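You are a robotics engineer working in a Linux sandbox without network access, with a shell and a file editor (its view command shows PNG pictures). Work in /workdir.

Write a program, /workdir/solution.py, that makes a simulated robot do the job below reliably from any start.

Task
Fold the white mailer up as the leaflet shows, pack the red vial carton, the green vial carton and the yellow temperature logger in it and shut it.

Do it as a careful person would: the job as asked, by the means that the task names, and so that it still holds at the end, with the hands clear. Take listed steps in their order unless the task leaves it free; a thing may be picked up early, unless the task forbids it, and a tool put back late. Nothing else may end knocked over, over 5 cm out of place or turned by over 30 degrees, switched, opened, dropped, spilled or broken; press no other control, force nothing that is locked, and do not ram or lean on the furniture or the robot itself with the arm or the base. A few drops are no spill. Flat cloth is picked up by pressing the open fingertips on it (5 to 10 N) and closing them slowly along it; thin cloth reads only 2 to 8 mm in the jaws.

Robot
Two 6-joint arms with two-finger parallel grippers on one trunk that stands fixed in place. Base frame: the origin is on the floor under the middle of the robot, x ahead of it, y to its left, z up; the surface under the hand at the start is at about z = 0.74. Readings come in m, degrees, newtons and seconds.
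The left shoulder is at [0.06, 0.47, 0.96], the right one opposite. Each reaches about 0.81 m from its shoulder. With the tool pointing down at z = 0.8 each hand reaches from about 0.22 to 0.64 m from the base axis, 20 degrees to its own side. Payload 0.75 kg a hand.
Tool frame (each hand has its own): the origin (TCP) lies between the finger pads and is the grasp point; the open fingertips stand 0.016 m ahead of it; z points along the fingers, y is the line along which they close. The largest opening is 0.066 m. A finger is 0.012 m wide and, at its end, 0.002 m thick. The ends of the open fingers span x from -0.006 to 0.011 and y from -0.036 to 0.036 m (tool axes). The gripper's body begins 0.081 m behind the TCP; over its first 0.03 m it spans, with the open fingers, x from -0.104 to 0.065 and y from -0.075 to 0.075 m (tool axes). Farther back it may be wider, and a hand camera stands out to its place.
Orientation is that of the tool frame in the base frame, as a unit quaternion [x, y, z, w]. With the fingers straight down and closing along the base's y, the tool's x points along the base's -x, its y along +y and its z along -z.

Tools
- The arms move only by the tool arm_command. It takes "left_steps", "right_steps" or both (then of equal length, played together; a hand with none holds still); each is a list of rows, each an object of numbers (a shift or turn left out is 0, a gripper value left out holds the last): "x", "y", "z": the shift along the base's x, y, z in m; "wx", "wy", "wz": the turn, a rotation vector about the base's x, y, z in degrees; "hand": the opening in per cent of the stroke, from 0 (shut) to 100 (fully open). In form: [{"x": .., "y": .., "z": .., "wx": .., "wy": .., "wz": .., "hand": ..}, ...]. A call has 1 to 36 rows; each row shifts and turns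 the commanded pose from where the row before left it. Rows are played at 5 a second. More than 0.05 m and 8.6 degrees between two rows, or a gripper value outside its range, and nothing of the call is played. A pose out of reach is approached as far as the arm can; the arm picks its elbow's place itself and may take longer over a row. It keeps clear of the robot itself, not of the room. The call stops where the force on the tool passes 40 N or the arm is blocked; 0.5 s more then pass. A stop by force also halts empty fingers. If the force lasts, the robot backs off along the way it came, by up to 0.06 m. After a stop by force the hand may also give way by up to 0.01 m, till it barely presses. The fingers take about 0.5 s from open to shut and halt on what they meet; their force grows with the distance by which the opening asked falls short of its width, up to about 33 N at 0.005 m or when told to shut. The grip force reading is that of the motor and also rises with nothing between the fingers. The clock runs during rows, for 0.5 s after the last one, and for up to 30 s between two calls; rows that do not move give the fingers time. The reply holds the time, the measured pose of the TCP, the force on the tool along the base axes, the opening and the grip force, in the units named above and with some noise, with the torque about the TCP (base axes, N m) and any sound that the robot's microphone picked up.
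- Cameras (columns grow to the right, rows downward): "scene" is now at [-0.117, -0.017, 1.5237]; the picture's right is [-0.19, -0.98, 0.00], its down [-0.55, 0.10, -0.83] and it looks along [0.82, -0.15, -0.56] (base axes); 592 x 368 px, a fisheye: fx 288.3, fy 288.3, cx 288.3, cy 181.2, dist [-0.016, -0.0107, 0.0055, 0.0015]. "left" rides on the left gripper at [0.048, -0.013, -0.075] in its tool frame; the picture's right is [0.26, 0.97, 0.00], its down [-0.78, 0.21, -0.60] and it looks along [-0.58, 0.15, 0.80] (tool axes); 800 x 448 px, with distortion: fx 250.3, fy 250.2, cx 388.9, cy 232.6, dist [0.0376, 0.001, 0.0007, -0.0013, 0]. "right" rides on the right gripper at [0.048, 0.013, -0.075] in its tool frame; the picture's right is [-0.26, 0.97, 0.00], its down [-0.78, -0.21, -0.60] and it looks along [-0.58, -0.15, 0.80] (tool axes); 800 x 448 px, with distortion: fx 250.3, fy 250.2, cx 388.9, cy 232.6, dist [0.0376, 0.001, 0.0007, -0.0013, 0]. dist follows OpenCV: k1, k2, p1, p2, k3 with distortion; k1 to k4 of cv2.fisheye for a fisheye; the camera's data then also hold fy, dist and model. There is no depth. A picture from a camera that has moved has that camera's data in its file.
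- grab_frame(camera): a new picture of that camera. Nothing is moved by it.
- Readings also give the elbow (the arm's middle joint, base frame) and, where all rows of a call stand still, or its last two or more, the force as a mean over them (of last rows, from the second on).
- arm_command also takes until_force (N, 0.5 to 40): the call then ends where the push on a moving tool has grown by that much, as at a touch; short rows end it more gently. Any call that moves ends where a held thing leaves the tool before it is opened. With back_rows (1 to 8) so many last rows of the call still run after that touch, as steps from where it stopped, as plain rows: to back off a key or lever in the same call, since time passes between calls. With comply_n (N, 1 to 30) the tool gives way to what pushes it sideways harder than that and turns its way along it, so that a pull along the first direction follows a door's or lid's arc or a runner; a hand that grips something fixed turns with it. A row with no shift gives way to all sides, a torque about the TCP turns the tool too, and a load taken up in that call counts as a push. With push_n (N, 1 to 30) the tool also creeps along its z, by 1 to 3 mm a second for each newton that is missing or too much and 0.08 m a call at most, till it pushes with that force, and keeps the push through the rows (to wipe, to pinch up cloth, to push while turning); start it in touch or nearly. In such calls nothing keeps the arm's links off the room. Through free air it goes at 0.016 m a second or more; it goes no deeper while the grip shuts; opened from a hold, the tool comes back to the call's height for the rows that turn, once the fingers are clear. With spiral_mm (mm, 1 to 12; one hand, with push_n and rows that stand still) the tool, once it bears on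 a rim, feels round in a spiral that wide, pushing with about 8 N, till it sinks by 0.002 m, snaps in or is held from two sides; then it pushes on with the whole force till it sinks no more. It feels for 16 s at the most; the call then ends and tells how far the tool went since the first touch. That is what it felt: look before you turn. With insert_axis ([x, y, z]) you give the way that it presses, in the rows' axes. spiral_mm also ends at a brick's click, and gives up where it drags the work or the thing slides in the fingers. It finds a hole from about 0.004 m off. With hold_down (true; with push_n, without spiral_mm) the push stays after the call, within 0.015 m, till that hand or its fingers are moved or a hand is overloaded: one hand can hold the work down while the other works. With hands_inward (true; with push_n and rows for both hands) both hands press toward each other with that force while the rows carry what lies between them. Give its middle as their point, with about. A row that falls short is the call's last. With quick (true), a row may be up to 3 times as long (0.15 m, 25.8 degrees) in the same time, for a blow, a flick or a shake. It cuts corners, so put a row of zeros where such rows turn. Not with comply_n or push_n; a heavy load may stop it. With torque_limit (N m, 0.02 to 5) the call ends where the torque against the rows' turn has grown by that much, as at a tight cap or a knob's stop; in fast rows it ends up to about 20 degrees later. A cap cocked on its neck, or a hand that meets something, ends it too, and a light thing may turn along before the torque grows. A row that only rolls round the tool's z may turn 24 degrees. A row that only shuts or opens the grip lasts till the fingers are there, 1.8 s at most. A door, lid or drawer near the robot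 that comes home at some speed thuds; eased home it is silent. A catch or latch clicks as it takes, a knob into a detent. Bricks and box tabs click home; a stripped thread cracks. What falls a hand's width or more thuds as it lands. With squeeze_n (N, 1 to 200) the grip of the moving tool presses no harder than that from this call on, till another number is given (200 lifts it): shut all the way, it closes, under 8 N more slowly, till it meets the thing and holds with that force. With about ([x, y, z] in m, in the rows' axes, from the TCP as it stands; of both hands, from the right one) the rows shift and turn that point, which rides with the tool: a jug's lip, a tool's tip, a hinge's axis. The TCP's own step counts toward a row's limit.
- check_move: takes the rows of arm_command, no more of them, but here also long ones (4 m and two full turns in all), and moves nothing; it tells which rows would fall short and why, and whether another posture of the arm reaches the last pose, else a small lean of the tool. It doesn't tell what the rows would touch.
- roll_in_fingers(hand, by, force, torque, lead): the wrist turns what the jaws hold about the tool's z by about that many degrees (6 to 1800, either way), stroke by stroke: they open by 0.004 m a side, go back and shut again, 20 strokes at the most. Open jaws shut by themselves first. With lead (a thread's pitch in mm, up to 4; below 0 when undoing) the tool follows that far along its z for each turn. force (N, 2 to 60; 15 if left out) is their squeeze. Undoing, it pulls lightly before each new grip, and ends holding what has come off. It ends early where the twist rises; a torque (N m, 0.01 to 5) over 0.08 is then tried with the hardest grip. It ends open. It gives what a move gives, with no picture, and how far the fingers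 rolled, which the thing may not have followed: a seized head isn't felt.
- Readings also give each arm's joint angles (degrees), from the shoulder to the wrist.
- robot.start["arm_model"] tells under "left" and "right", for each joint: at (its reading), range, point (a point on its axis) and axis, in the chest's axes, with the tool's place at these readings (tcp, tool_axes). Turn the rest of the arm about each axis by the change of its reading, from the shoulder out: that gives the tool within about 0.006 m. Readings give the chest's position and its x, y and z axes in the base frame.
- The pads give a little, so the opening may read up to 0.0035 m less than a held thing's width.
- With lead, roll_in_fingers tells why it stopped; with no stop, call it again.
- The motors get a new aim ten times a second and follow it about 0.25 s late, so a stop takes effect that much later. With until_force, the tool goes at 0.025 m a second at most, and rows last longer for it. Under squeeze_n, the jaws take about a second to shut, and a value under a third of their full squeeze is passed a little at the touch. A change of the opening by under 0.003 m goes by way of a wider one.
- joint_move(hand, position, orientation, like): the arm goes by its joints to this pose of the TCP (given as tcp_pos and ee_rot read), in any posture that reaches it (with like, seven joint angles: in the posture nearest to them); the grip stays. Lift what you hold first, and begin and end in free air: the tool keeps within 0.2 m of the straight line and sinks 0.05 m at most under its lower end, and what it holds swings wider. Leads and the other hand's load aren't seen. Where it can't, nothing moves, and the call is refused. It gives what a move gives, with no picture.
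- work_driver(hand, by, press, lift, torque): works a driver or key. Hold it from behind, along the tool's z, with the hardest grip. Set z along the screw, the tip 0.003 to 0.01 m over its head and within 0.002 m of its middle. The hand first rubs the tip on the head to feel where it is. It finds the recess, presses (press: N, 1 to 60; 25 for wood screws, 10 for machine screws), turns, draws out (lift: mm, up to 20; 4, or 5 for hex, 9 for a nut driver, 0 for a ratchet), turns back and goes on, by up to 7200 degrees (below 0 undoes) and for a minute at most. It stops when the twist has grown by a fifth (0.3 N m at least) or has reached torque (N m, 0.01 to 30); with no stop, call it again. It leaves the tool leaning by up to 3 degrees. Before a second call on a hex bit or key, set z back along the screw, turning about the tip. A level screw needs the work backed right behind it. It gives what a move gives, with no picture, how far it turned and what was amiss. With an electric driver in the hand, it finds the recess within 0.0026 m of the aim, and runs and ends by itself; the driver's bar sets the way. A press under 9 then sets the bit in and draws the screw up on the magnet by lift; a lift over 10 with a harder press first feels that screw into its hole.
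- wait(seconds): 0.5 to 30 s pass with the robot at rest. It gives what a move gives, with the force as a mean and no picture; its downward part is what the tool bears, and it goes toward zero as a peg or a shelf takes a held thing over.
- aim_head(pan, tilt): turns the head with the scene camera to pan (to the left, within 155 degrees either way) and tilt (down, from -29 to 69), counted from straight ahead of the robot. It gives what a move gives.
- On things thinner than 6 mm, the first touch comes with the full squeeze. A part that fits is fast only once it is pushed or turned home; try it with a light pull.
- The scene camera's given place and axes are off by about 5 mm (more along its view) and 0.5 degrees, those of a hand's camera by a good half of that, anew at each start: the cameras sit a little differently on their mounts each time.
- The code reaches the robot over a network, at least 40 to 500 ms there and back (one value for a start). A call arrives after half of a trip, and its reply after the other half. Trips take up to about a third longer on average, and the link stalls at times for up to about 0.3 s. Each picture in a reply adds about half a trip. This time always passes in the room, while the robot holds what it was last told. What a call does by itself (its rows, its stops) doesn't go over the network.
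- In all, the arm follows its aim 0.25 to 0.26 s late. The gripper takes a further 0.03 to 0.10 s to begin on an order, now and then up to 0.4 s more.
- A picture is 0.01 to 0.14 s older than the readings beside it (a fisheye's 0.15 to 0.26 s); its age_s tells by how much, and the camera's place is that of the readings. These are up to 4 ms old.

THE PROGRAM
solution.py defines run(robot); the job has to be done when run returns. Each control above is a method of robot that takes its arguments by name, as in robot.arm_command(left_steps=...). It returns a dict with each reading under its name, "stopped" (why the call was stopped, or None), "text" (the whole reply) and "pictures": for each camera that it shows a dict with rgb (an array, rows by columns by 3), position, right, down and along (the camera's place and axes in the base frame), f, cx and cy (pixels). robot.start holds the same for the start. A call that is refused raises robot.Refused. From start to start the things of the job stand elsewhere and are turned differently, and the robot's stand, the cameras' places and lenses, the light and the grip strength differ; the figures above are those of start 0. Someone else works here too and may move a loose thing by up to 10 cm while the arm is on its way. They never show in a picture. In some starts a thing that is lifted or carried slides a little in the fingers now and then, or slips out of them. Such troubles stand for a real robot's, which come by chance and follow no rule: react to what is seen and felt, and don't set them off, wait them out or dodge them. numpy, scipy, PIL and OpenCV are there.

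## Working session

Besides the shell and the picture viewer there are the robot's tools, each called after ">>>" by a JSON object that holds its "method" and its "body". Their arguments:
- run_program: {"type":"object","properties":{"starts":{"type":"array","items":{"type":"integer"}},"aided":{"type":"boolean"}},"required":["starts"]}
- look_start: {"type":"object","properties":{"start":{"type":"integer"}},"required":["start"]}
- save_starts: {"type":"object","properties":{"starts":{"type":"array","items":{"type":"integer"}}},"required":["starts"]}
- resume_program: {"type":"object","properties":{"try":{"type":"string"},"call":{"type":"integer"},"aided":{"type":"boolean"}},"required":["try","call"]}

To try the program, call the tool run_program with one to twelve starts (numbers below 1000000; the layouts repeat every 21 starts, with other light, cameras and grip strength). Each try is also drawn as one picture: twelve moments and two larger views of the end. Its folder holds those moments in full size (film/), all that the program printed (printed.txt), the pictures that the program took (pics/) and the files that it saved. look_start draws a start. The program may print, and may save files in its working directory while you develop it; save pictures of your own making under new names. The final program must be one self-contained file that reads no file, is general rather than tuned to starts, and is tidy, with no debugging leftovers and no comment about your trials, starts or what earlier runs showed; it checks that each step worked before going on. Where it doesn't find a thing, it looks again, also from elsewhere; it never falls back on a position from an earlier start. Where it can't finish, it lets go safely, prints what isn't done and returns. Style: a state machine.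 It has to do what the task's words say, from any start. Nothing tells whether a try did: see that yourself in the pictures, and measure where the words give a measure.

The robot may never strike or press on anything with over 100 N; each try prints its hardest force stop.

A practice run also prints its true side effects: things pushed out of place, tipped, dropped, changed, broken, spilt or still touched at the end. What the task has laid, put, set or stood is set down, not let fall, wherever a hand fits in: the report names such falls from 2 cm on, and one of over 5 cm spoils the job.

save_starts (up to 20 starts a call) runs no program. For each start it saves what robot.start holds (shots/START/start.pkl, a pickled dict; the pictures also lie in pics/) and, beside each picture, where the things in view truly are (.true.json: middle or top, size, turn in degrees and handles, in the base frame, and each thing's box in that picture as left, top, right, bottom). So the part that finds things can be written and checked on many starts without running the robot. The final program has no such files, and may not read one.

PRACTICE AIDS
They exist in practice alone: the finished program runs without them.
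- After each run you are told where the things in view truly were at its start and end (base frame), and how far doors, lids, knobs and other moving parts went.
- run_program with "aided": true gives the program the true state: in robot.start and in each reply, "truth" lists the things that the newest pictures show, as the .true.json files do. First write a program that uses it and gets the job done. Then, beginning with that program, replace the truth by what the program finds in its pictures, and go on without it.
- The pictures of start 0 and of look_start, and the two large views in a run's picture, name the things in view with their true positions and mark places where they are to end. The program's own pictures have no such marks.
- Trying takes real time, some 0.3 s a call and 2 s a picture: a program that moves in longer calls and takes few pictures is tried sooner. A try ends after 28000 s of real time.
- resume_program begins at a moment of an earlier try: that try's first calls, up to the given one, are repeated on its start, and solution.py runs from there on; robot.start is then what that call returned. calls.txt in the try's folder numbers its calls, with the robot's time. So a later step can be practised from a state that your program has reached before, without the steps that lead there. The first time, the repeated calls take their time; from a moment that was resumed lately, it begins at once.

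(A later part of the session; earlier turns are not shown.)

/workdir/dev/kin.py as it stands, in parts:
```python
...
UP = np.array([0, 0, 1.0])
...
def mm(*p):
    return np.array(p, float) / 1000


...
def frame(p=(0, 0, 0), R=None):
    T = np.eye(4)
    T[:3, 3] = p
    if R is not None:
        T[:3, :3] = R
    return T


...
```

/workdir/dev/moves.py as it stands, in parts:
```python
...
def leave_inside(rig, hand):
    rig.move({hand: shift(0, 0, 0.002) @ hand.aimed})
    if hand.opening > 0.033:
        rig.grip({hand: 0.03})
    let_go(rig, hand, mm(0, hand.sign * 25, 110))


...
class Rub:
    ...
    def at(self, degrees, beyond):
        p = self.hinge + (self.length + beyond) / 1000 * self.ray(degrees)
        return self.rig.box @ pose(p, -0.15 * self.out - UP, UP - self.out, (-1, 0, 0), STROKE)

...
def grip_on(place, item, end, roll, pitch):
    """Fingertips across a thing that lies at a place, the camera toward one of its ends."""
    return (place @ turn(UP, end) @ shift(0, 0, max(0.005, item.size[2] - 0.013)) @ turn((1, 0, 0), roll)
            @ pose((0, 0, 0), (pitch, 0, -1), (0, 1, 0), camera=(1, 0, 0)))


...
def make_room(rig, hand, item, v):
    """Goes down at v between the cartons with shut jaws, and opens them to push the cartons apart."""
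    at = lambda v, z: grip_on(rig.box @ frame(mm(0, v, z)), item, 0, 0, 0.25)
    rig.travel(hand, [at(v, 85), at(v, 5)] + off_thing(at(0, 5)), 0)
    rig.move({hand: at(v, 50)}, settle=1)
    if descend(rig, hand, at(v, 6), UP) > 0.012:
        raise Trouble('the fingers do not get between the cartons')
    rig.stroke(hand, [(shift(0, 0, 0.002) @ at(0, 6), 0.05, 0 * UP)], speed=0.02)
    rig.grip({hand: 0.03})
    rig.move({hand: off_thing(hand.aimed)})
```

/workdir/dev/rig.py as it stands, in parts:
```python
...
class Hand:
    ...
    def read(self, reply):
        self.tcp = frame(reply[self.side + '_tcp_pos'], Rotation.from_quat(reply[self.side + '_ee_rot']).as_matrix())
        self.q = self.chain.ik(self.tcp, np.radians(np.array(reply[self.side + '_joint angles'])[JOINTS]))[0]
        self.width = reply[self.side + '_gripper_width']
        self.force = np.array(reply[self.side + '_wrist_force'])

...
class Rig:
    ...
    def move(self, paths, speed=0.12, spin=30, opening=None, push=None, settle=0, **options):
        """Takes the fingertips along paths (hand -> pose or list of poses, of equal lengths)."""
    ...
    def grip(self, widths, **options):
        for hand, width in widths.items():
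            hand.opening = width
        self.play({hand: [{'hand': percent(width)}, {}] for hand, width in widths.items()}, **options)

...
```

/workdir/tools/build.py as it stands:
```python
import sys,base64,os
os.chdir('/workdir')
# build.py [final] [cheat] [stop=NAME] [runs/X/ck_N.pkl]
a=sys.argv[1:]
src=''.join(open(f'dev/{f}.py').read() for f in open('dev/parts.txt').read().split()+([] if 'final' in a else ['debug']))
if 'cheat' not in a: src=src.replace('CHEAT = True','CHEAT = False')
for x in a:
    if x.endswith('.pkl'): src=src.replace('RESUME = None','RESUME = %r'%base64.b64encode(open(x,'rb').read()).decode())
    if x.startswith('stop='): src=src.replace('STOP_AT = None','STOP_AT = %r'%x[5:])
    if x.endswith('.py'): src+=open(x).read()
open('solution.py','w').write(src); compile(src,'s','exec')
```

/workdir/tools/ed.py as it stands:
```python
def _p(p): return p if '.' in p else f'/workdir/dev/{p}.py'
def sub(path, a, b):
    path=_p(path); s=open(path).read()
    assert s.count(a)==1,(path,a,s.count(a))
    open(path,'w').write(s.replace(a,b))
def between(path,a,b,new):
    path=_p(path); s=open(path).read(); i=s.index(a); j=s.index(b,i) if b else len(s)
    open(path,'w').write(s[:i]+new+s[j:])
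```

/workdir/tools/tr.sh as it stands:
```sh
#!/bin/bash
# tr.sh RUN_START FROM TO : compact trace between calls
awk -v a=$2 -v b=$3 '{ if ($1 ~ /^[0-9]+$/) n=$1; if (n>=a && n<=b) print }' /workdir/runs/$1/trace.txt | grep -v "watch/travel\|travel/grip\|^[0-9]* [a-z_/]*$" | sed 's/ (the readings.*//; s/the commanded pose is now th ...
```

```bash
cd /workdir && tools/tr.sh 088_start7 596 900 170 | grep -v "travel\|hold_ridge\|leave_ridge\|settle\|back_off\|pick_up/descend" | sed 's/ \(Ltop\|Rtop\|Linner\|Rinner\)[:=][-+0-9]*//g' | head -90
```

```text
597 release/leave_inside R -11,-7,4 off -2,-2,-3 F 3,5,-3 w22.1 [white 354,-8,1,-92,0]
598 leave_inside/let_go R -12,-6,4 off -2,-2,-3 F 7,9,-3 w22.1
599 leave_inside/let_go R -10,-31,119 off -0,-2,-6 F -0,-1,-6 w22.1
  #6 q0.92 box 359,-13,-2 moved -1,-1,-0  ERR 5,-5,-0.1
  #7 q0.93 box 359,-13,-2 moved -0,-0,0  ERR 5,-5,-0.1
  #8 item red v sure=True moved 1 ERR -6,0,0
618 pick_up/grip L -110,319,19 off 0,-1,-0 F 3,-1,7 w30.9
619 pack/carry L -18,137,99 off -18,177,-2 F -6,10,0 w30.9 R 8,-289,202 off -1,-0,2 F 4,-1,-3 w66.0 [red 342,128,95,-2,1]
620 pack/carry L -1,-37,97 off -1,3,-4 F -10,22,-0 w30.9 [red 355,-47,91,-2,1]
621 carry/descend L 1,-39,41 off 1,1,-4 F 2,-7,4 w30.9 [red 356,-49,35,-2,1]
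624 carry/descend L -1,-40,29 off -1,0,-4 F 2,-5,3 w30.9 [red 354,-50,22,-2,1]
625 carry/descend L -1,-40,25 off -1,-0,-3 F 2,-5,5 w30.9 [red 354,-50,19,-2,1]
626 carry/descend L -0,-41,25 off -0,-1,2 F 3,-8,11 w30.9 R 8,-289,203 off -2,-0,2 F 4,0,-4 w66.0
627 set_free/grip L -1,-41,25 off -1,-1,2 F -1,0,0 w37.6
628 carry/set_free L -4,-37,35 off -4,3,-13 F 1,-2,-6 w37.6
629 carry/set_free L -10,-38,95 off -3,2,-12 F -1,3,-7 w37.6
  #9 q0.90 box 359,-14,-2 moved 0,-1,0  ERR 5,-5,-0.3 tuck:-6
  # across red v -39.75594307812042
== green carton @635 t854
  #10 q0.90 box 359,-14,-2 moved -0,0,0  ERR 5,-4,-0.3
  # across red v -39.810521165290325
  #11 item green sure=True moved 0 ERR 5,-2,1
649 pick_up/grip L 164,330,16 off 1,1,-3 F -4,1,3 w31.0 [green 525,314,16,-1,0]
650 pack/carry L -2,42,96 off -2,2,-5 F -8,15,-1 w30.9 [green 353,32,97,-3,1]
651 carry/descend L 2,42,43 off 2,2,-2 F 2,-5,3 w30.9 [green 357,32,44,-2,0]
654 carry/descend L -1,41,29 off -1,1,-4 F -2,2,4 w30.9 [green 354,31,30,-3,1]
655 carry/descend L -1,40,26 off -1,-0,-2 F 3,-5,3 w30.9 R 7,-288,204 off -1,-1,4 F 1,0,-1 w66.0 [green 354,30,26,-3,0]
656 carry/descend L -1,40,20 off -1,-0,-3 F 1,-0,5 w30.9 [green 354,30,21,-3,0]
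657 set_free/grip R 7,-288,204 off -1,-1,4 F -0,0,-1 w66.0 [green 353,31,19,-3,0]
658 carry/set_free L -4,43,38 off -4,3,-10 F -1,3,-6 w38.0
659 carry/set_free L -10,43,99 off -3,3,-8 F -1,3,-8 w38.0
  #12 q0.89 box 359,-13,-2 moved -0,0,-0  ERR 5,-5,-0.1 tuck:-6
  # across green 41.33695244409363
== logger @665 t890
  #13 q0.90 box 359,-13,-2 moved -0,0,-0  ERR 5,-5,-0.1
  # across red v -38.87609478770604
  # across green 41.3719311521441
  # across red v -38.87609478770604
  # across green 41.3719311521441
672 part_cartons/make_room R -1,0,52 off -1,-1,-4 F 2,3,4 w0.2
674 make_room/descend R -0,0,30 off -0,-1,-3 F 2,4,3 w0.2
677 make_room/descend R -0,-1,18 off -0,-2,-3 F 1,2,4 w0.2
678 make_room/descend R 0,-1,12 off 0,-2,-4 F 0,2,4 w0.2
679 make_room/descend R 0,-1,6 off 0,-3,-5 F 1,3,4 w0.2
680 part_cartons/make_room R 0,-3,6 off 0,-3,-7 F 4,7,-5 w49.8 [white 354,-11,1,-92,0] [red 355,-69,19,5,0] [green 355,42,19,-9,0]
681 make_room/grip R 0,-4,5 off 0,-4,-8 F 8,14,-4 w29.9
682 part_cartons/make_room R -9,-2,89 off -2,-2,-8 F 0,-0,-6 w29.9
  #14 q0.90 box 359,-15,-2 moved 0,-2,0  ERR 5,-5,0.0
  # across red v -60.93151286902023
  # across green 57.024329171650265
  #15 item yello sure=True moved 3 ERR 2,-6,0
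696 pick_up/grip R -89,-394,4 off 0,1,-1 F 1,-0,3 w35.2
697 pack/carry R -17,-129,86 off -17,-127,-1 F -5,-9,0 w35.2 [yellow 336,-141,90,178,1]
698 pack/carry R -3,-4,83 off -3,-2,-4 F -7,-13,0 w35.2 [yellow 352,-17,84,178,1]
699 carry/descend R -1,-4,28 off -1,-2,-3 F 2,3,4 w35.2 [yellow 354,-17,29,178,1]
702 carry/descend R -0,-3,16 off -0,-1,-3 F 2,4,3 w35.2 [yellow 355,-16,17,178,1]
703 carry/descend R -0,-4,12 off -0,-2,-2 F 0,1,5 w35.2 [yellow 355,-17,13,178,1]
704 carry/descend R 1,-2,11 off 1,-0,2 F -0,3,10 w35.2 [yellow 356,-15,12,178,0]
705 set_free/grip R 1,-2,10 off 1,-0,1 F 5,8,0 w42.2
706 carry/set_free R -1,-5,26 off -1,-3,-8 F -0,-2,-6 w42.2
707 carry/set_free R -10,-2,85 off -2,0,-8 F 0,-1,-7 w42.2
  #16 q0.90 box 359,-15,-2 moved -0,0,-0  ERR 5,-4,-0.0 tuck:-6
  # across yello -2.7322872264771947
== shut @713 t950
  #17 q0.93 box 359,-15,-1 moved -0,-0,0  ERR 4,-5,0.0
729 shut/catch_tuck L -21,76,70 off 1,-1,1 F -3,2,20 w24.8 R 162,1,147 off -1,-1,-5 F 5,1,4 w47.1 tuck=58
731 shut/catch_tuck L -21,76,69 off 1,-1,0 F -3,2,21 w24.8 R 18,4,153 off 1,1,-0 F 9,7,-2 w51.9 lid=20 tuck=73
732 shut/catch_tuck R 12,7,140 off -2,-1,-0 F -10,-8,5 w41.0 lid=22 tuck=109 Lwing=92
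  #18 q0.93 box 362,-15,-2 moved 3,1,-1 lid=23 tuck=106 ERR 5,-5,-0.1
743 shut/back_up L 65,25,37 off -3,1,-5 F 6,-2,2 w0.4
746 shut/back_up L 57,26,30 off -3,2,-12 F 18,-11,-9 w0.4
747 shut/seat_lid R -29,14,86 off -3,2,0 F -1,2,7 w41.3 [white 359,-8,1,-92,0] [green 360,46,19,-10,0] [yellow 360,-13,12,178,0] lid=65
748 shut/seat_lid R -49,10,64 off 1,0,1 F -5,-6,6 w55.2 [white 358,-12,1,-92,0] [red 357,-71,19,4,0] [green 359,43,19,-10,0] [yellow 360,-17,12,178,0] lid=90 tuck=90
749 shut/seat_lid L 58,25,32 off -2,1,-10 F 12,-7,-7 w0.4 R -49,8,118 off 2,-2,-5 F 1,-1,-6 w55.2 lid=92 tuck=88
750 shut/let_go R -49,8,120 off 2,-2,-3 F 0,0,-6 w55.2
751 shut/let_go L 74,56,99 off -1,2,-11 F 17,-11,-6 w0.4 R -49,8,120 off 2,-2,-3 F 1,1,-6 w55.2
  #19 q0.86 box 362,-16,-2 moved 0,-2,-0 lid=87 tuck=89 ERR 4,-5,-0.1 lid:-5
```

```bash
cd /workdir && python3 - <<'E'
exec(open('/workdir/tools/ed.py').read())
sub('moves',"grip_on(rig.box @ frame(mm(0, v, z)), item, 0, 0, 0.25)","grip_on(rig.box @ frame(mm(7, v, z)), item, 0, 0, 0.25)")
sub('moves',"@ at(0, 6), 0.05, 0 * UP)","@ at(0, 6), 0.044, 0 * UP)")
sub('moves',"    rig.grip({hand: 0.03})\n    rig.move({hand: off_thing","    rig.grip({hand: 0.025})\n    rig.move({hand: off_thing")
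E
python3 tools/build.py
```

```text
(no output)
```

>>> {"method": "run_program", "body": {"starts": [12,13,14,15,16,17,18,19,20,26,30,31], "aided": true}}

```text
start 12: the program ran to its end; ended at 1467 s after 971 calls; force stops 0; side effects: none; picture: runs/089_start12/film.png
truly, at the start (base frame, m): white mailer middle [0.337, -0.13, 0.741], turned -111.0 degrees; red vial carton middle [0.317, 0.309, 0.756], turned -113.0 degrees; white mailer inside top [0.341, -0.131, 0.743], turned -111.0 degrees; green vial carton middle [0.39, 0.252, 0.756], turned -59.0 degrees; yellow temperature logger middle [0.396, -0.426, 0.749], turned -123.0 degrees; white mailer right back ear middle [0.375, -0.266, 0.741], turned to 0.0 degrees (shut 90.0, open 0.0); white mailer right lid wing middle [0.458, -0.289, 0.741], turned to 0.0 degrees (shut 90.0, open 0.0); white mailer back wall middle [0.417, -0.161, 0.741], turned to -0.0 degrees (shut 90.0, open 0.0); white mailer right outer wall middle [0.292, -0.247, 0.741], turned to -0.0 degrees (shut 90.0, open 0.0); white mailer lid middle [0.495, -0.191, 0.741], turned to -0.0 degrees (shut 90.0, open 0.0); white mailer right wall top middle [0.28, -0.279, 0.741], turned to 0.0 degrees (shut 90.0, open 0.0); white mailer right inner wall middle [0.267, -0.311, 0.741], turned to 0.0 degrees (shut 90.0, open 0.0); white mailer left front ear middle [0.299, 0.007, 0.741], turned to -0.0 degrees (shut 90.0, open 0.0); white mailer tuck flap middle [0.57, -0.219, 0.741], turned to -0.0 degrees (shut 90.0, open 0.0); white mailer left wall top middle [0.394, 0.019, 0.741], turned to 0.0 degrees (shut 90.0, open 0.0); white mailer left inner wall middle [0.407, 0.051, 0.741], turned to 0.0 degrees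 (shut 90.0, open 0.0)
truly, at the end (base frame, m): white mailer middle [0.328, -0.036, 0.741], turned -67.0 degrees; red vial carton middle [0.355, -0.096, 0.759], turned -153.0 degrees; white mailer inside top [0.331, -0.034, 0.743], turned -67.0 degrees; green vial carton middle [0.313, 0.024, 0.759], turned -168.0 degrees; yellow temperature logger middle [0.331, -0.039, 0.752], turned 22.0 degrees; white mailer right lid wing middle [0.367, -0.108, 0.84], turned to 90.4 degrees (shut 90.0, open 0.0); white mailer right wall top middle [0.363, -0.119, 0.804], turned to 93.7 degrees (shut 90.0, open 0.0); white mailer left lid wing middle [0.303, 0.042, 0.84], turned to 90.8 degrees (shut 90.0, open 0.0); white mailer left wall top middle [0.292, 0.047, 0.805], turned to 90.4 degrees (shut 90.0, open 0.0); white mailer right outer wall middle [0.365, -0.122, 0.773], turned to 89.6 degrees (shut 90.0, open 0.0); white mailer right front ear middle [0.335, -0.131, 0.772], turned to 89.5 degrees (shut 90.0, open 0.0); white mailer right inner wall middle [0.362, -0.115, 0.773], turned to 85.6 degrees (shut 90.0, open 0.0); white mailer left outer wall middle [0.291, 0.05, 0.773], turned to 89.6 degrees (shut 90.0, open 0.0); white mailer left front ear middle [0.264, 0.035, 0.772], turned to 89.5 degrees (shut 90.0, open 0.0); white mailer left inner wall middle [0.294, 0.043, 0.773], turned to 89.0 degrees (shut 90.0, open 0.0); white mailer tuck flap middle [0.305, -0.046, 0.895], turned to 65.1 degrees (shut 90.0, open 0.0)
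truly, parts that move: white mailer right back ear turns from 90 (shut) to 0 (open) degrees: 0 at the start, -77.3 to 172 on the way, 89.5 at the end; white mailer right lid wing turns from 90 (shut) to 0 (open) degrees: 0 at the start, -3.8 to 172 on the way, 90.4 at the end; white mailer back wall turns from 90 (shut) to 0 (open) degrees: -0 at the start, -0 to 162.7 on the way, 91.1 at the end; white mailer right outer wall turns from 90 (shut) to 0 (open) degrees: -0 at the start, -2.1 to 90.3 on the way, 89.6 at the end; white mailer lid turns from 90 (shut) to 0 (open) degrees: -0 at the start, -96.8 to 65.4 on the way, 27.2 at the end; white mailer right wall top turns from 90 (shut) to 0 (open) degrees: 0 at the start, -0.6 to 98.2 on the way, 93.7 at the end; white mailer right inner wall turns from 90 (shut) to 0 (open) degrees: 0 at the start, -0.5 to 110.1 on the way, 85.6 at the end; white mailer left front ear turns from 90 (shut) to 0 (open) degrees: -0 at the start, -78.4 to 172 on the way, 89.5 at the end
right wing: the right wing panel stands at 57 degrees
@602 shut: the lid panel stands at 81 degrees
@828 shut: the lid panel stands at 66 degrees
@865 shut: out of reach
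@902 shut: out of reach
@932 shut: out of reach
not done: shut
END shut 971 Rbe=90 Rwing=90 back=91 Router=90 lid=27 Rtop=94 Rinner=86 Lfe=90 tuck=65 Ltop=90 Linner=89 Rfe=90 Lwing=91 Lbe=90 front=89 Louter=90 cpu 88

start 13: the program ran to its end; ended at 1335 s after 790 calls; force stops 0; side effects: none; picture: runs/089_start13/film.png
truly, at the start (base frame, m): white mailer middle [0.321, -0.063, 0.741], turned -103.0 degrees; red vial carton middle [0.243, 0.276, 0.756], turned -67.0 degrees; white mailer inside top [0.325, -0.064, 0.743], turned -103.0 degrees; green vial carton middle [0.414, 0.269, 0.756], turned -79.0 degrees; yellow temperature logger middle [0.452, -0.422, 0.749], turned -62.0 degrees; white mailer left wall top middle [0.356, 0.093, 0.741], turned to 0.0 degrees (shut 90.0, open 0.0); white mailer left inner wall middle [0.364, 0.127, 0.741], turned to 0.0 degrees (shut 90.0, open 0.0); white mailer left outer wall middle [0.349, 0.059, 0.741], turned to -0.0 degrees (shut 90.0, open 0.0); white mailer right back ear middle [0.379, -0.192, 0.741], turned to 0.0 degrees (shut 90.0, open 0.0); white mailer left front ear middle [0.264, 0.066, 0.741], turned to -0.0 degrees (shut 90.0, open 0.0); white mailer right outer wall middle [0.294, -0.185, 0.741], turned to -0.0 degrees (shut 90.0, open 0.0); white mailer left back ear middle [0.428, 0.03, 0.741], turned to 0.0 degrees (shut 90.0, open 0.0); white mailer right lid wing middle [0.464, -0.202, 0.741], turned to 0.0 degrees (shut 90.0, open 0.0); white mailer back wall middle [0.405, -0.082, 0.741], turned to -0.0 degrees (shut 90.0, open 0.0); white mailer right wall top middle [0.287, -0.219, 0.741], turned to 0.0 degrees (shut 90.0, open 0.0); white mailer lid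 middle [0.487, -0.1, 0.741], turned to -0.0 degrees (shut 90.0, open 0.0)
truly, at the end (base frame, m): white mailer left wall top middle [0.365, 0.064, 0.805], turned to 88.6 degrees (shut 90.0, open 0.0); white mailer right wall top middle [0.361, -0.116, 0.804], turned to 92.1 degrees (shut 90.0, open 0.0); white mailer left outer wall middle [0.365, 0.068, 0.773], turned to 89.6 degrees (shut 90.0, open 0.0); white mailer left lid wing middle [0.367, 0.056, 0.779], turned to 91.0 degrees (shut 90.0, open 0.0); white mailer left inner wall middle [0.365, 0.061, 0.774], turned to 90.7 degrees (shut 90.0, open 0.0); white mailer right outer wall middle [0.361, -0.119, 0.773], turned to 89.6 degrees (shut 90.0, open 0.0); white mailer right lid wing middle [0.363, -0.107, 0.779], turned to 91.2 degrees (shut 90.0, open 0.0); white mailer right inner wall middle [0.361, -0.112, 0.773], turned to 87.3 degrees (shut 90.0, open 0.0); white mailer lid middle [0.364, -0.026, 0.803], turned to 91.5 degrees (shut 90.0, open 0.0); white mailer front wall middle [0.309, -0.025, 0.773], turned to 89.8 degrees (shut 90.0, open 0.0); white mailer back wall middle [0.417, -0.027, 0.773], turned to 90.5 degrees (shut 90.0, open 0.0)
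truly, parts that move: white mailer left wall top turns from 90 (shut) to 0 (open) degrees: 0 at the start, -0.8 to 97.7 on the way, 88.6 at the end; white mailer left inner wall turns from 90 (shut) to 0 (open) degrees: 0 at the start, -0.4 to 107.9 on the way, 90.7 at the end; white mailer left outer wall turns from 90 (shut) to 0 (open) degrees: -0 at the start, -0.1 to 90 on the way, 89.6 at the end; white mailer right back ear turns from 90 (shut) to 0 (open) degrees: 0 at the start, -70.6 to 172 on the way, 89.5 at the end; white mailer left front ear turns from 90 (shut) to 0 (open) degrees: -0 at the start, -78 to 172 on the way, 89.5 at the end; white mailer right outer wall turns from 90 (shut) to 0 (open) degrees: -0 at the start, -3.1 to 90.3 on the way, 89.6 at the end; white mailer left back ear turns from 90 (shut) to 0 (open) degrees: 0 at the start, -70.6 to 172 on the way, 89.5 at the end; white mailer right lid wing turns from 90 (shut) to 0 (open) degrees: 0 at the start, -3.9 to 172 on the way, 91.2 at the end
right wing: the tuck panel stands at 99 degrees
@563 END shut 790 Ltop=89 Linner=91 Louter=90 Rbe=90 Lfe=90 Router=90 Lbe=90 Rwing=91 back=90 Rtop=92 lid=92 Rinner=87 Rfe=90 front=90 tuck=88 Lwing=91 cpu 57

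start 14: the program ran to its end; ended at 971 s after 720 calls; force stops 0; side effects: none; picture: runs/089_start14/film.png
truly, at the start (base frame, m): white mailer middle [0.231, -0.055, 0.741], turned -93.0 degrees; red vial carton middle [0.315, 0.301, 0.756], turned -111.0 degrees; white mailer inside top [0.235, -0.056, 0.743], turned -93.0 degrees; green vial carton middle [0.424, 0.254, 0.756], turned -67.0 degrees; yellow temperature logger middle [0.279, -0.465, 0.749], turned -76.0 degrees; white mailer right lid wing middle [0.394, -0.17, 0.741], turned to 0.0 degrees (shut 90.0, open 0.0); white mailer right back ear middle [0.308, -0.174, 0.741], turned to 0.0 degrees (shut 90.0, open 0.0); white mailer lid middle [0.4, -0.065, 0.741], turned to -0.0 degrees (shut 90.0, open 0.0); white mailer back wall middle [0.316, -0.06, 0.741], turned to -0.0 degrees (shut 90.0, open 0.0); white mailer tuck flap middle [0.48, -0.07, 0.741], turned to -0.0 degrees (shut 90.0, open 0.0); white mailer right outer wall middle [0.224, -0.18, 0.741], turned to -0.0 degrees (shut 90.0, open 0.0); white mailer right inner wall middle [0.22, -0.249, 0.741], turned to 0.0 degrees (shut 90.0, open 0.0); white mailer left back ear middle [0.321, 0.053, 0.741], turned to 0.0 degrees (shut 90.0, open 0.0); white mailer left wall top middle [0.24, 0.104, 0.741], turned to 0.0 degrees (shut 90.0, open 0.0); white mailer left inner wall middle [0.242, 0.138, 0.741], turned to 0.0 degrees (shut 90.0, open 0.0); white mailer left lid wing middle [0.406, 0.04, 0.741], turned to 0.0 degrees (shut 90.0, open 0.0)
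truly, at the end (base frame, m): white mailer left wall top middle [0.356, 0.073, 0.804], turned to 93.8 degrees (shut 90.0, open 0.0); white mailer right wall top middle [0.354, -0.107, 0.805], turned to 88.1 degrees (shut 90.0, open 0.0); white mailer left outer wall middle [0.356, 0.076, 0.773], turned to 89.6 degrees (shut 90.0, open 0.0); white mailer left lid wing middle [0.358, 0.065, 0.779], turned to 89.7 degrees (shut 90.0, open 0.0); white mailer left inner wall middle [0.356, 0.069, 0.773], turned to 85.5 degrees (shut 90.0, open 0.0); white mailer right outer wall middle [0.354, -0.111, 0.773], turned to 89.6 degrees (shut 90.0, open 0.0); white mailer right inner wall middle [0.354, -0.104, 0.774], turned to 91.3 degrees (shut 90.0, open 0.0); white mailer right lid wing middle [0.357, -0.099, 0.779], turned to 89.5 degrees (shut 90.0, open 0.0); white mailer lid middle [0.357, -0.017, 0.802], turned to 92.6 degrees (shut 90.0, open 0.0); white mailer back wall middle [0.409, -0.018, 0.773], turned to 89.9 degrees (shut 90.0, open 0.0); white mailer front wall middle [0.301, -0.017, 0.773], turned to 90.4 degrees (shut 90.0, open 0.0); leaflet middle [0.716, -0.143, 0.873], turned -90.0 degrees
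truly, parts that move: white mailer right lid wing turns from 90 (shut) to 0 (open) degrees: 0 at the start, -10.2 to 172 on the way, 89.5 at the end; white mailer right back ear turns from 90 (shut) to 0 (open) degrees: 0 at the start, -75.1 to 172 on the way, 89.5 at the end; white mailer lid turns from 90 (shut) to 0 (open) degrees: -0 at the start, -90.3 to 92.6 on the way, 92.6 at the end; white mailer back wall turns from 90 (shut) to 0 (open) degrees: -0 at the start, -0 to 162 on the way, 89.9 at the end; white mailer tuck flap turns from 90 (shut) to 0 (open) degrees: -0 at the start, -1.3 to 119.1 on the way, 86.9 at the end; white mailer right outer wall turns from 90 (shut) to 0 (open) degrees: -0 at the start, -2.1 to 90.4 on the way, 89.6 at the end; white mailer right inner wall turns from 90 (shut) to 0 (open) degrees: 0 at the start, 0 to 110 on the way, 91.3 at the end; white mailer left back ear turns from 90 (shut) to 0 (open) degrees: 0 at the start, -75.1 to 172 on the way, 89.5 at the end
END shut 720 Rwing=90 Rbe=90 lid=93 back=90 tuck=87 Router=90 Rinner=91 Lbe=90 Ltop=94 Linner=86 Lwing=90 Louter=90 Lfe=90 front=90 Rtop=88 Rfe=90 cpu 46

start 15: the program ran to its end; ended at 1242 s after 911 calls; force stops 0; side effects: none; picture: runs/089_start15/film.png
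truly, at the start (base frame, m): white mailer middle [0.288, 0.046, 0.741], turned -80.0 degrees; red vial carton middle [0.399, 0.263, 0.756], turned -54.0 degrees; white mailer inside top [0.292, 0.047, 0.743], turned -80.0 degrees; green vial carton middle [0.567, 0.224, 0.756], turned -52.0 degrees; yellow temperature logger middle [0.337, -0.411, 0.749], turned -123.0 degrees; white mailer right outer wall middle [0.309, -0.077, 0.741], turned to -0.0 degrees (shut 90.0, open 0.0); white mailer right wall top middle [0.315, -0.112, 0.741], turned to 0.0 degrees (shut 90.0, open 0.0); white mailer right back ear middle [0.39, -0.052, 0.741], turned to 0.0 degrees (shut 90.0, open 0.0); white mailer right inner wall middle [0.321, -0.145, 0.741], turned to 0.0 degrees (shut 90.0, open 0.0); white mailer right front ear middle [0.224, -0.081, 0.741], turned to -0.0 degrees (shut 90.0, open 0.0); white mailer right lid wing middle [0.473, -0.029, 0.741], turned to 0.0 degrees (shut 90.0, open 0.0); white mailer back wall middle [0.372, 0.061, 0.741], turned to -0.0 degrees (shut 90.0, open 0.0); white mailer front wall middle [0.204, 0.031, 0.741], turned to -0.0 degrees (shut 90.0, open 0.0); white mailer lid middle [0.455, 0.075, 0.741], turned to -0.0 degrees (shut 90.0, open 0.0); white mailer left back ear middle [0.351, 0.172, 0.741], turned to 0.0 degrees (shut 90.0, open 0.0); white mailer left outer wall middle [0.266, 0.169, 0.741], turned to -0.0 degrees (shut 90.0, open 0.0)
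truly, at the end (base frame, m): white mailer middle [0.372, -0.008, 0.741], turned -94.0 degrees; red vial carton middle [0.367, -0.073, 0.759], turned 180.0 degrees; white mailer inside top [0.376, -0.008, 0.743], turned -94.0 degrees; green vial carton middle [0.381, 0.052, 0.759], turned -8.0 degrees; yellow temperature logger middle [0.377, -0.008, 0.752], turned 0.0 degrees; white mailer tuck flap middle [0.344, -0.006, 0.891], turned to 66.8 degrees (shut 90.0, open 0.0); white mailer lid middle [0.398, -0.01, 0.85], turned to 29.6 degrees (shut 90.0, open 0.0); white mailer right wall top middle [0.366, -0.098, 0.804], turned to 93.7 degrees (shut 90.0, open 0.0); white mailer left lid wing middle [0.384, 0.074, 0.838], turned to 88.1 degrees (shut 90.0, open 0.0); white mailer right inner wall middle [0.366, -0.094, 0.773], turned to 85.6 degrees (shut 90.0, open 0.0); white mailer front wall middle [0.319, -0.004, 0.773], turned to 91.2 degrees (shut 90.0, open 0.0); white mailer back wall middle [0.425, -0.012, 0.773], turned to 91.1 degrees (shut 90.0, open 0.0); white mailer left wall top middle [0.378, 0.082, 0.804], turned to 94.7 degrees (shut 90.0, open 0.0); white mailer left inner wall middle [0.378, 0.078, 0.773], turned to 84.6 degrees (shut 90.0, open 0.0); white mailer left outer wall middle [0.379, 0.085, 0.773], turned to 89.6 degrees (shut 90.0, open 0.0); leaflet middle [0.752, -0.127, 0.873], turned -93.0 degrees
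truly, parts that move: white mailer right outer wall turns from 90 (shut) to 0 (open) degrees: -0 at the start, -4.2 to 90.4 on the way, 89.6 at the end; white mailer right wall top turns from 90 (shut) to 0 (open) degrees: 0 at the start, 0 to 98 on the way, 93.7 at the end; white mailer right back ear turns from 90 (shut) to 0 (open) degrees: 0 at the start, -74.5 to 172 on the way, 89.5 at the end; white mailer right inner wall turns from 90 (shut) to 0 (open) degrees: 0 at the start, 0 to 111.1 on the way, 85.6 at the end; white mailer right front ear turns from 90 (shut) to 0 (open) degrees: -0 at the start, -78.8 to 172 on the way, 89.5 at the end; white mailer right lid wing turns from 90 (shut) to 0 (open) degrees: 0 at the start, -8 to 172 on the way, 89.8 at the end; white mailer back wall turns from 90 (shut) to 0 (open) degrees: -0 at the start, -0 to 161.7 on the way, 91.1 at the end; white mailer front wall turns from 90 (shut) to 0 (open) degrees: -0 at the start, -0 to 163.3 on the way, 91.2 at the end
back wall: the yellow temperature logger is not held properly
@120 shut: the lid panel stands at 66 degrees
@761 shut: the lid panel stands at 32 degrees
@798 shut: the tuck panel stands at 65 degrees
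@841 shut: the tuck panel stands at 68 degrees
@860 shut: the tuck panel stands at 64 degrees
not done: shut
END shut 911 Router=90 Rtop=94 Rbe=90 Rinner=86 Rfe=90 Rwing=90 back=91 front=91 lid=30 Lbe=90 Louter=90 Linner=85 Ltop=95 Lwing=88 tuck=67 Lfe=90 cpu 85

start 16: the program ran to its end; ended at 1182 s after 795 calls; force stops 1, the hardest at 47 N; side effects: none; picture: runs/089_start16/film.png
truly, at the start (base frame, m): white mailer middle [0.321, -0.103, 0.741], turned -108.0 degrees; red vial carton middle [0.245, 0.258, 0.756], turned -95.0 degrees; white mailer inside top [0.325, -0.104, 0.743], turned -108.0 degrees; green vial carton middle [0.493, 0.272, 0.756], turned -64.0 degrees; yellow temperature logger middle [0.253, -0.377, 0.749], turned -103.0 degrees; white mailer left inner wall middle [0.38, 0.082, 0.741], turned to 0.0 degrees (shut 90.0, open 0.0); white mailer left wall top middle [0.37, 0.05, 0.741], turned to 0.0 degrees (shut 90.0, open 0.0); white mailer left outer wall middle [0.359, 0.016, 0.741], turned to -0.0 degrees (shut 90.0, open 0.0); white mailer right outer wall middle [0.283, -0.222, 0.741], turned to -0.0 degrees (shut 90.0, open 0.0); white mailer left front ear middle [0.276, 0.031, 0.741], turned to -0.0 degrees (shut 90.0, open 0.0); white mailer right back ear middle [0.367, -0.237, 0.741], turned to 0.0 degrees (shut 90.0, open 0.0); white mailer back wall middle [0.403, -0.129, 0.741], turned to -0.0 degrees (shut 90.0, open 0.0); white mailer right wall top middle [0.273, -0.255, 0.741], turned to 0.0 degrees (shut 90.0, open 0.0); white mailer right front ear middle [0.206, -0.186, 0.741], turned to -0.0 degrees (shut 90.0, open 0.0); white mailer front wall middle [0.24, -0.077, 0.741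], turned to 0.0 degrees (shut 90.0, open 0.0); white mailer left back ear middle [0.436, -0.02, 0.741], turned to 0.0 degrees (shut 90.0, open 0.0)
truly, at the end (base frame, m): white mailer middle [0.37, 0.008, 0.741], turned -87.0 degrees; red vial carton middle [0.376, -0.059, 0.759], turned 5.0 degrees; white mailer inside top [0.374, 0.008, 0.743], turned -87.0 degrees; green vial carton middle [0.372, 0.057, 0.759], turned 1.0 degrees; yellow temperature logger middle [0.258, -0.405, 0.749], turned -179.0 degrees; white mailer right wall top middle [0.376, -0.082, 0.804], turned to 92.0 degrees (shut 90.0, open 0.0); white mailer right lid wing middle [0.45, -0.07, 0.858], turned to 89.8 degrees (shut 90.0, open 0.0); white mailer right front ear middle [0.346, -0.084, 0.771], turned to 89.5 degrees (shut 90.0, open 0.0); white mailer right inner wall middle [0.375, -0.078, 0.773], turned to 87.3 degrees (shut 90.0, open 0.0); white mailer right outer wall middle [0.376, -0.086, 0.773], turned to 89.6 degrees (shut 90.0, open 0.0); white mailer front wall middle [0.317, 0.005, 0.773], turned to 90.7 degrees (shut 90.0, open 0.0); white mailer right back ear middle [0.405, -0.08, 0.771], turned to 89.5 degrees (shut 90.0, open 0.0); white mailer lid middle [0.461, 0.013, 0.841], turned to -47.6 degrees (shut 90.0, open 0.0); white mailer tuck flap middle [0.493, 0.015, 0.904], turned to 58.1 degrees (shut 90.0, open 0.0); white mailer back wall middle [0.423, 0.011, 0.773], turned to 91.2 degrees (shut 90.0, open 0.0); white mailer left lid wing middle [0.44, 0.094, 0.858], turned to 89.7 degrees (shut 90.0, open 0.0)
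truly, parts that move: white mailer left inner wall turns from 90 (shut) to 0 (open) degrees: 0 at the start, -0.2 to 108.8 on the way, 91.4 at the end; white mailer left wall top turns from 90 (shut) to 0 (open) degrees: 0 at the start, -0.1 to 98.6 on the way, 88 at the end; white mailer left outer wall turns from 90 (shut) to 0 (open) degrees: -0 at the start, -0.1 to 90.1 on the way, 89.6 at the end; white mailer right outer wall turns from 90 (shut) to 0 (open) degrees: -0 at the start, -0.1 to 90.4 on the way, 89.6 at the end; white mailer left front ear turns from 90 (shut) to 0 (open) degrees: -0 at the start, -78.5 to 172 on the way, 89.5 at the end; white mailer right back ear turns from 90 (shut) to 0 (open) degrees: 0 at the start, -77.8 to 172 on the way, 89.5 at the end; white mailer back wall turns from 90 (shut) to 0 (open) degrees: -0 at the start, -0 to 162.8 on the way, 91.2 at the end; white mailer right wall top turns from 90 (shut) to 0 (open) degrees: 0 at the start, -0.6 to 98 on the way, 92 at the end
logger: the cartons leave no room between them
@682 logger: the fingers do not get round the red vial carton
@700 logger: the fingers do not get round the red vial carton
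@723 logger: the fingers do not get round the red vial carton
@770 logger: stopped in row 2 (right hand): the force on the tool passed its limit at 47 N
not done: logger, shut
END logger 795 Linner=91 Ltop=88 Louter=90 Router=90 Lfe=90 Rbe=90 back=91 Rtop=92 Rfe=90 front=91 Lbe=90 Rinner=87 Rwing=90 lid=-48 tuck=58 Lwing=90 cpu 68

start 17: the program ran to its end; ended at 1179 s after 812 calls; force stops 0; side effects: none; picture: runs/089_start17/film.png
truly, at the start (base frame, m): white mailer middle [0.295, -0.045, 0.741], turned -114.0 degrees; red vial carton middle [0.297, 0.248, 0.756], turned -98.0 degrees; white mailer inside top [0.298, -0.047, 0.743], turned -114.0 degrees; green vial carton middle [0.38, 0.285, 0.756], turned -124.0 degrees; yellow temperature logger middle [0.306, -0.326, 0.749], turned -63.0 degrees; white mailer left inner wall middle [0.372, 0.133, 0.741], turned to 0.0 degrees (shut 90.0, open 0.0); white mailer left wall top middle [0.358, 0.101, 0.741], turned to 0.0 degrees (shut 90.0, open 0.0); white mailer left outer wall middle [0.344, 0.069, 0.741], turned to -0.0 degrees (shut 90.0, open 0.0); white mailer right lid wing middle [0.408, -0.209, 0.741], turned to 0.0 degrees (shut 90.0, open 0.0); white mailer right back ear middle [0.326, -0.183, 0.741], turned to 0.0 degrees (shut 90.0, open 0.0); white mailer left front ear middle [0.263, 0.093, 0.741], turned to -0.0 degrees (shut 90.0, open 0.0); white mailer lid middle [0.45, -0.113, 0.741], turned to -0.0 degrees (shut 90.0, open 0.0); white mailer back wall middle [0.373, -0.079, 0.741], turned to -0.0 degrees (shut 90.0, open 0.0); white mailer left back ear middle [0.417, 0.026, 0.741], turned to 0.0 degrees (shut 90.0, open 0.0); white mailer right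 outer wall middle [0.245, -0.16, 0.741], turned to -0.0 degrees (shut 90.0, open 0.0); white mailer right wall top middle [0.231, -0.192, 0.741], turned to 0.0 degrees (shut 90.0, open 0.0)
truly, at the end (base frame, m): white mailer left wall top middle [0.366, 0.074, 0.804], turned to 93.1 degrees (shut 90.0, open 0.0); white mailer left outer wall middle [0.366, 0.078, 0.773], turned to 89.6 degrees (shut 90.0, open 0.0); white mailer right wall top middle [0.369, -0.106, 0.805], turned to 85.6 degrees (shut 90.0, open 0.0); white mailer left lid wing middle [0.37, 0.066, 0.78], turned to 90.2 degrees (shut 90.0, open 0.0); white mailer left front ear middle [0.334, 0.074, 0.773], turned to 89.5 degrees (shut 90.0, open 0.0); white mailer left inner wall middle [0.366, 0.071, 0.773], turned to 86.2 degrees (shut 90.0, open 0.0); white mailer right outer wall middle [0.369, -0.109, 0.773], turned to 89.6 degrees (shut 90.0, open 0.0); white mailer right front ear middle [0.337, -0.106, 0.773], turned to 89.5 degrees (shut 90.0, open 0.0); white mailer right lid wing middle [0.372, -0.098, 0.78], turned to 90.0 degrees (shut 90.0, open 0.0); white mailer right inner wall middle [0.369, -0.102, 0.774], turned to 93.7 degrees (shut 90.0, open 0.0); white mailer lid middle [0.37, -0.016, 0.803], turned to 92.7 degrees (shut 90.0, open 0.0); white mailer back wall middle [0.422, -0.015, 0.773], turned to 88.8 degrees (shut 90.0, open 0.0); white mailer tuck flap middle [0.317, -0.017, 0.774], turned to 86.5 degrees (shut 90.0, open 0.0); white mailer front wall middle [0.312, -0.017, 0.773], turned to 87.1 degrees (shut 90.0, open 0.0)
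truly, parts that move: white mailer left inner wall turns from 90 (shut) to 0 (open) degrees: 0 at the start, 0 to 108.5 on the way, 86.2 at the end; white mailer left wall top turns from 90 (shut) to 0 (open) degrees: 0 at the start, -0.1 to 97.9 on the way, 93.1 at the end; white mailer left outer wall turns from 90 (shut) to 0 (open) degrees: -0 at the start, -0.1 to 90.3 on the way, 89.6 at the end; white mailer right lid wing turns from 90 (shut) to 0 (open) degrees: 0 at the start, -5.3 to 172 on the way, 90 at the end; white mailer right back ear turns from 90 (shut) to 0 (open) degrees: 0 at the start, -72.2 to 172 on the way, 89.5 at the end; white mailer left front ear turns from 90 (shut) to 0 (open) degrees: -0 at the start, -77.1 to 172 on the way, 89.5 at the end; white mailer lid turns from 90 (shut) to 0 (open) degrees: -0 at the start, -91.9 to 92.7 on the way, 92.7 at the end; white mailer back wall turns from 90 (shut) to 0 (open) degrees: -0 at the start, -0 to 161.6 on the way, 88.8 at the end
right wing: the tuck panel stands at 45 degrees
@577 END shut 812 Linner=86 Ltop=93 Louter=90 Rwing=90 Rbe=90 Lfe=90 lid=93 back=89 Lbe=90 Router=90 Rtop=86 tuck=86 Rinner=94 Lwing=90 front=87 Rfe=90 cpu 58

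start 18: the program ran to its end; ended at 1152 s after 885 calls; force stops 1, the hardest at 40 N; side effects: none; picture: runs/089_start18/film.png
truly, at the start (base frame, m): white mailer middle [0.273, -0.002, 0.741], turned -81.0 degrees; red vial carton middle [0.236, 0.288, 0.756], turned -62.0 degrees; white mailer inside top [0.277, -0.001, 0.743], turned -81.0 degrees; green vial carton middle [0.353, 0.308, 0.756], turned -100.0 degrees; yellow temperature logger middle [0.265, -0.378, 0.749], turned -57.0 degrees; white mailer left lid wing middle [0.423, 0.129, 0.741], turned to 0.0 degrees (shut 90.0, open 0.0); white mailer left back ear middle [0.338, 0.124, 0.741], turned to 0.0 degrees (shut 90.0, open 0.0); white mailer left inner wall middle [0.242, 0.19, 0.741], turned to 0.0 degrees (shut 90.0, open 0.0); white mailer left wall top middle [0.247, 0.156, 0.741], turned to 0.0 degrees (shut 90.0, open 0.0); white mailer left outer wall middle [0.253, 0.122, 0.741], turned to -0.0 degrees (shut 90.0, open 0.0); white mailer lid middle [0.44, 0.025, 0.741], turned to -0.0 degrees (shut 90.0, open 0.0); white mailer back wall middle [0.357, 0.012, 0.741], turned to -0.0 degrees (shut 90.0, open 0.0); white mailer tuck flap middle [0.519, 0.038, 0.741], turned to -0.0 degrees (shut 90.0, open 0.0); white mailer right outer wall middle [0.292, -0.125, 0.741], turned to -0.0 degrees (shut 90.0, open 0.0); white mailer right wall top middle [0.298, -0.16, 0.741], turned to 0.0 degrees (shut 90.0, open 0.0); white mailer right back ear middle [0.374, -0.101, 0.741], turned to 0.0 degrees (shut 90.0, open 0.0)
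truly, at the end (base frame, m): white mailer left wall top middle [0.377, 0.085, 0.804], turned to 93.2 degrees (shut 90.0, open 0.0); white mailer left outer wall middle [0.377, 0.089, 0.773], turned to 89.6 degrees (shut 90.0, open 0.0); white mailer left lid wing middle [0.378, 0.077, 0.779], turned to 89.7 degrees (shut 90.0, open 0.0); white mailer left inner wall middle [0.377, 0.082, 0.773], turned to 86.1 degrees (shut 90.0, open 0.0); white mailer right wall top middle [0.374, -0.095, 0.805], turned to 89.3 degrees (shut 90.0, open 0.0); white mailer right outer wall middle [0.374, -0.098, 0.773], turned to 89.6 degrees (shut 90.0, open 0.0); white mailer right lid wing middle [0.376, -0.087, 0.779], turned to 89.0 degrees (shut 90.0, open 0.0); white mailer right inner wall middle [0.374, -0.091, 0.774], turned to 90.0 degrees (shut 90.0, open 0.0); white mailer lid middle [0.376, -0.005, 0.802], turned to 91.6 degrees (shut 90.0, open 0.0); white mailer front wall middle [0.321, -0.004, 0.773], turned to 89.5 degrees (shut 90.0, open 0.0); white mailer back wall middle [0.429, -0.006, 0.773], turned to 90.9 degrees (shut 90.0, open 0.0)
truly, parts that move: white mailer left lid wing turns from 90 (shut) to 0 (open) degrees: 0 at the start, -14.7 to 172 on the way, 89.7 at the end; white mailer left back ear turns from 90 (shut) to 0 (open) degrees: 0 at the start, -75.9 to 172 on the way, 89.5 at the end; white mailer left inner wall turns from 90 (shut) to 0 (open) degrees: 0 at the start, -0.1 to 110.5 on the way, 86.1 at the end; white mailer left wall top turns from 90 (shut) to 0 (open) degrees: 0 at the start, -0.1 to 97.6 on the way, 93.2 at the end; white mailer left outer wall turns from 90 (shut) to 0 (open) degrees: -0 at the start, -0.1 to 90.4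 on the way, 89.6 at the end; white mailer lid turns from 90 (shut) to 0 (open) degrees: -0 at the start, -94.2 to 91.6 on the way, 91.6 at the end; white mailer back wall turns from 90 (shut) to 0 (open) degrees: -0 at the start, -0 to 162.2 on the way, 90.9 at the end; white mailer tuck flap turns from 90 (shut) to 0 (open) degrees: -0 at the start, -1.3 to 121.6 on the way, 88 at the end
right side: stopped in row 1 (left hand): the force on the tool passed its limit at 40 N
@473 END shut 885 Lwing=90 Lbe=90 Linner=86 Ltop=93 Louter=90 lid=92 back=91 tuck=88 Router=90 Rtop=89 Rbe=90 Rfe=90 front=90 Rinner=90 Rwing=89 Lfe=90 cpu 63

start 19: the program ran to its end; ended at 1430 s after 847 calls; force stops 1, the hardest at 40 N; side effects: none; picture: runs/089_start19/film.png
truly, at the start (base frame, m): white mailer middle [0.335, -0.015, 0.741], turned -64.0 degrees; red vial carton middle [0.356, 0.294, 0.756], turned -100.0 degrees; white mailer inside top [0.339, -0.013, 0.743], turned -64.0 degrees; green vial carton middle [0.424, 0.247, 0.756], turned -62.0 degrees; yellow temperature logger middle [0.423, -0.41, 0.749], turned -58.0 degrees; white mailer right outer wall middle [0.389, -0.127, 0.741], turned to -0.0 degrees (shut 90.0, open 0.0); white mailer right front ear middle [0.308, -0.154, 0.741], turned to -0.0 degrees (shut 90.0, open 0.0); white mailer right wall top middle [0.404, -0.159, 0.741], turned to 0.0 degrees (shut 90.0, open 0.0); white mailer front wall middle [0.258, -0.052, 0.741], turned to 0.0 degrees (shut 90.0, open 0.0); white mailer right back ear middle [0.46, -0.081, 0.741], turned to 0.0 degrees (shut 90.0, open 0.0); white mailer right inner wall middle [0.419, -0.19, 0.741], turned to 0.0 degrees (shut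 90.0, open 0.0); white mailer back wall middle [0.412, 0.022, 0.741], turned to -0.0 degrees (shut 90.0, open 0.0); white mailer left front ear middle [0.21, 0.051, 0.741], turned to -0.0 degrees (shut 90.0, open 0.0); white mailer left inner wall middle [0.251, 0.16, 0.741], turned to 0.0 degrees (shut 90.0, open 0.0); white mailer left wall top middle [0.266, 0.129, 0.741], turned to 0.0 degrees (shut 90.0, open 0.0); white mailer left outer wall middle [0.281, 0.098, 0.741], turned to -0.0 degrees (shut 90.0, open 0.0)
truly, at the end (base frame, m): white mailer left wall top middle [0.373, 0.082, 0.804], turned to 92.9 degrees (shut 90.0, open 0.0); white mailer left outer wall middle [0.373, 0.085, 0.773], turned to 89.6 degrees (shut 90.0, open 0.0); white mailer left lid wing middle [0.375, 0.073, 0.779], turned to 91.2 degrees (shut 90.0, open 0.0); white mailer left inner wall middle [0.373, 0.078, 0.773], turned to 86.4 degrees (shut 90.0, open 0.0); white mailer right wall top middle [0.374, -0.098, 0.804], turned to 93.4 degrees (shut 90.0, open 0.0); white mailer right outer wall middle [0.374, -0.102, 0.773], turned to 89.6 degrees (shut 90.0, open 0.0); white mailer right inner wall middle [0.374, -0.095, 0.773], turned to 86.0 degrees (shut 90.0, open 0.0); white mailer right lid wing middle [0.376, -0.09, 0.779], turned to 90.8 degrees (shut 90.0, open 0.0); white mailer lid middle [0.375, -0.008, 0.802], turned to 92.2 degrees (shut 90.0, open 0.0); white mailer back wall middle [0.428, -0.008, 0.773], turned to 90.3 degrees (shut 90.0, open 0.0); white mailer front wall middle [0.319, -0.009, 0.773], turned to 89.0 degrees (shut 90.0, open 0.0)
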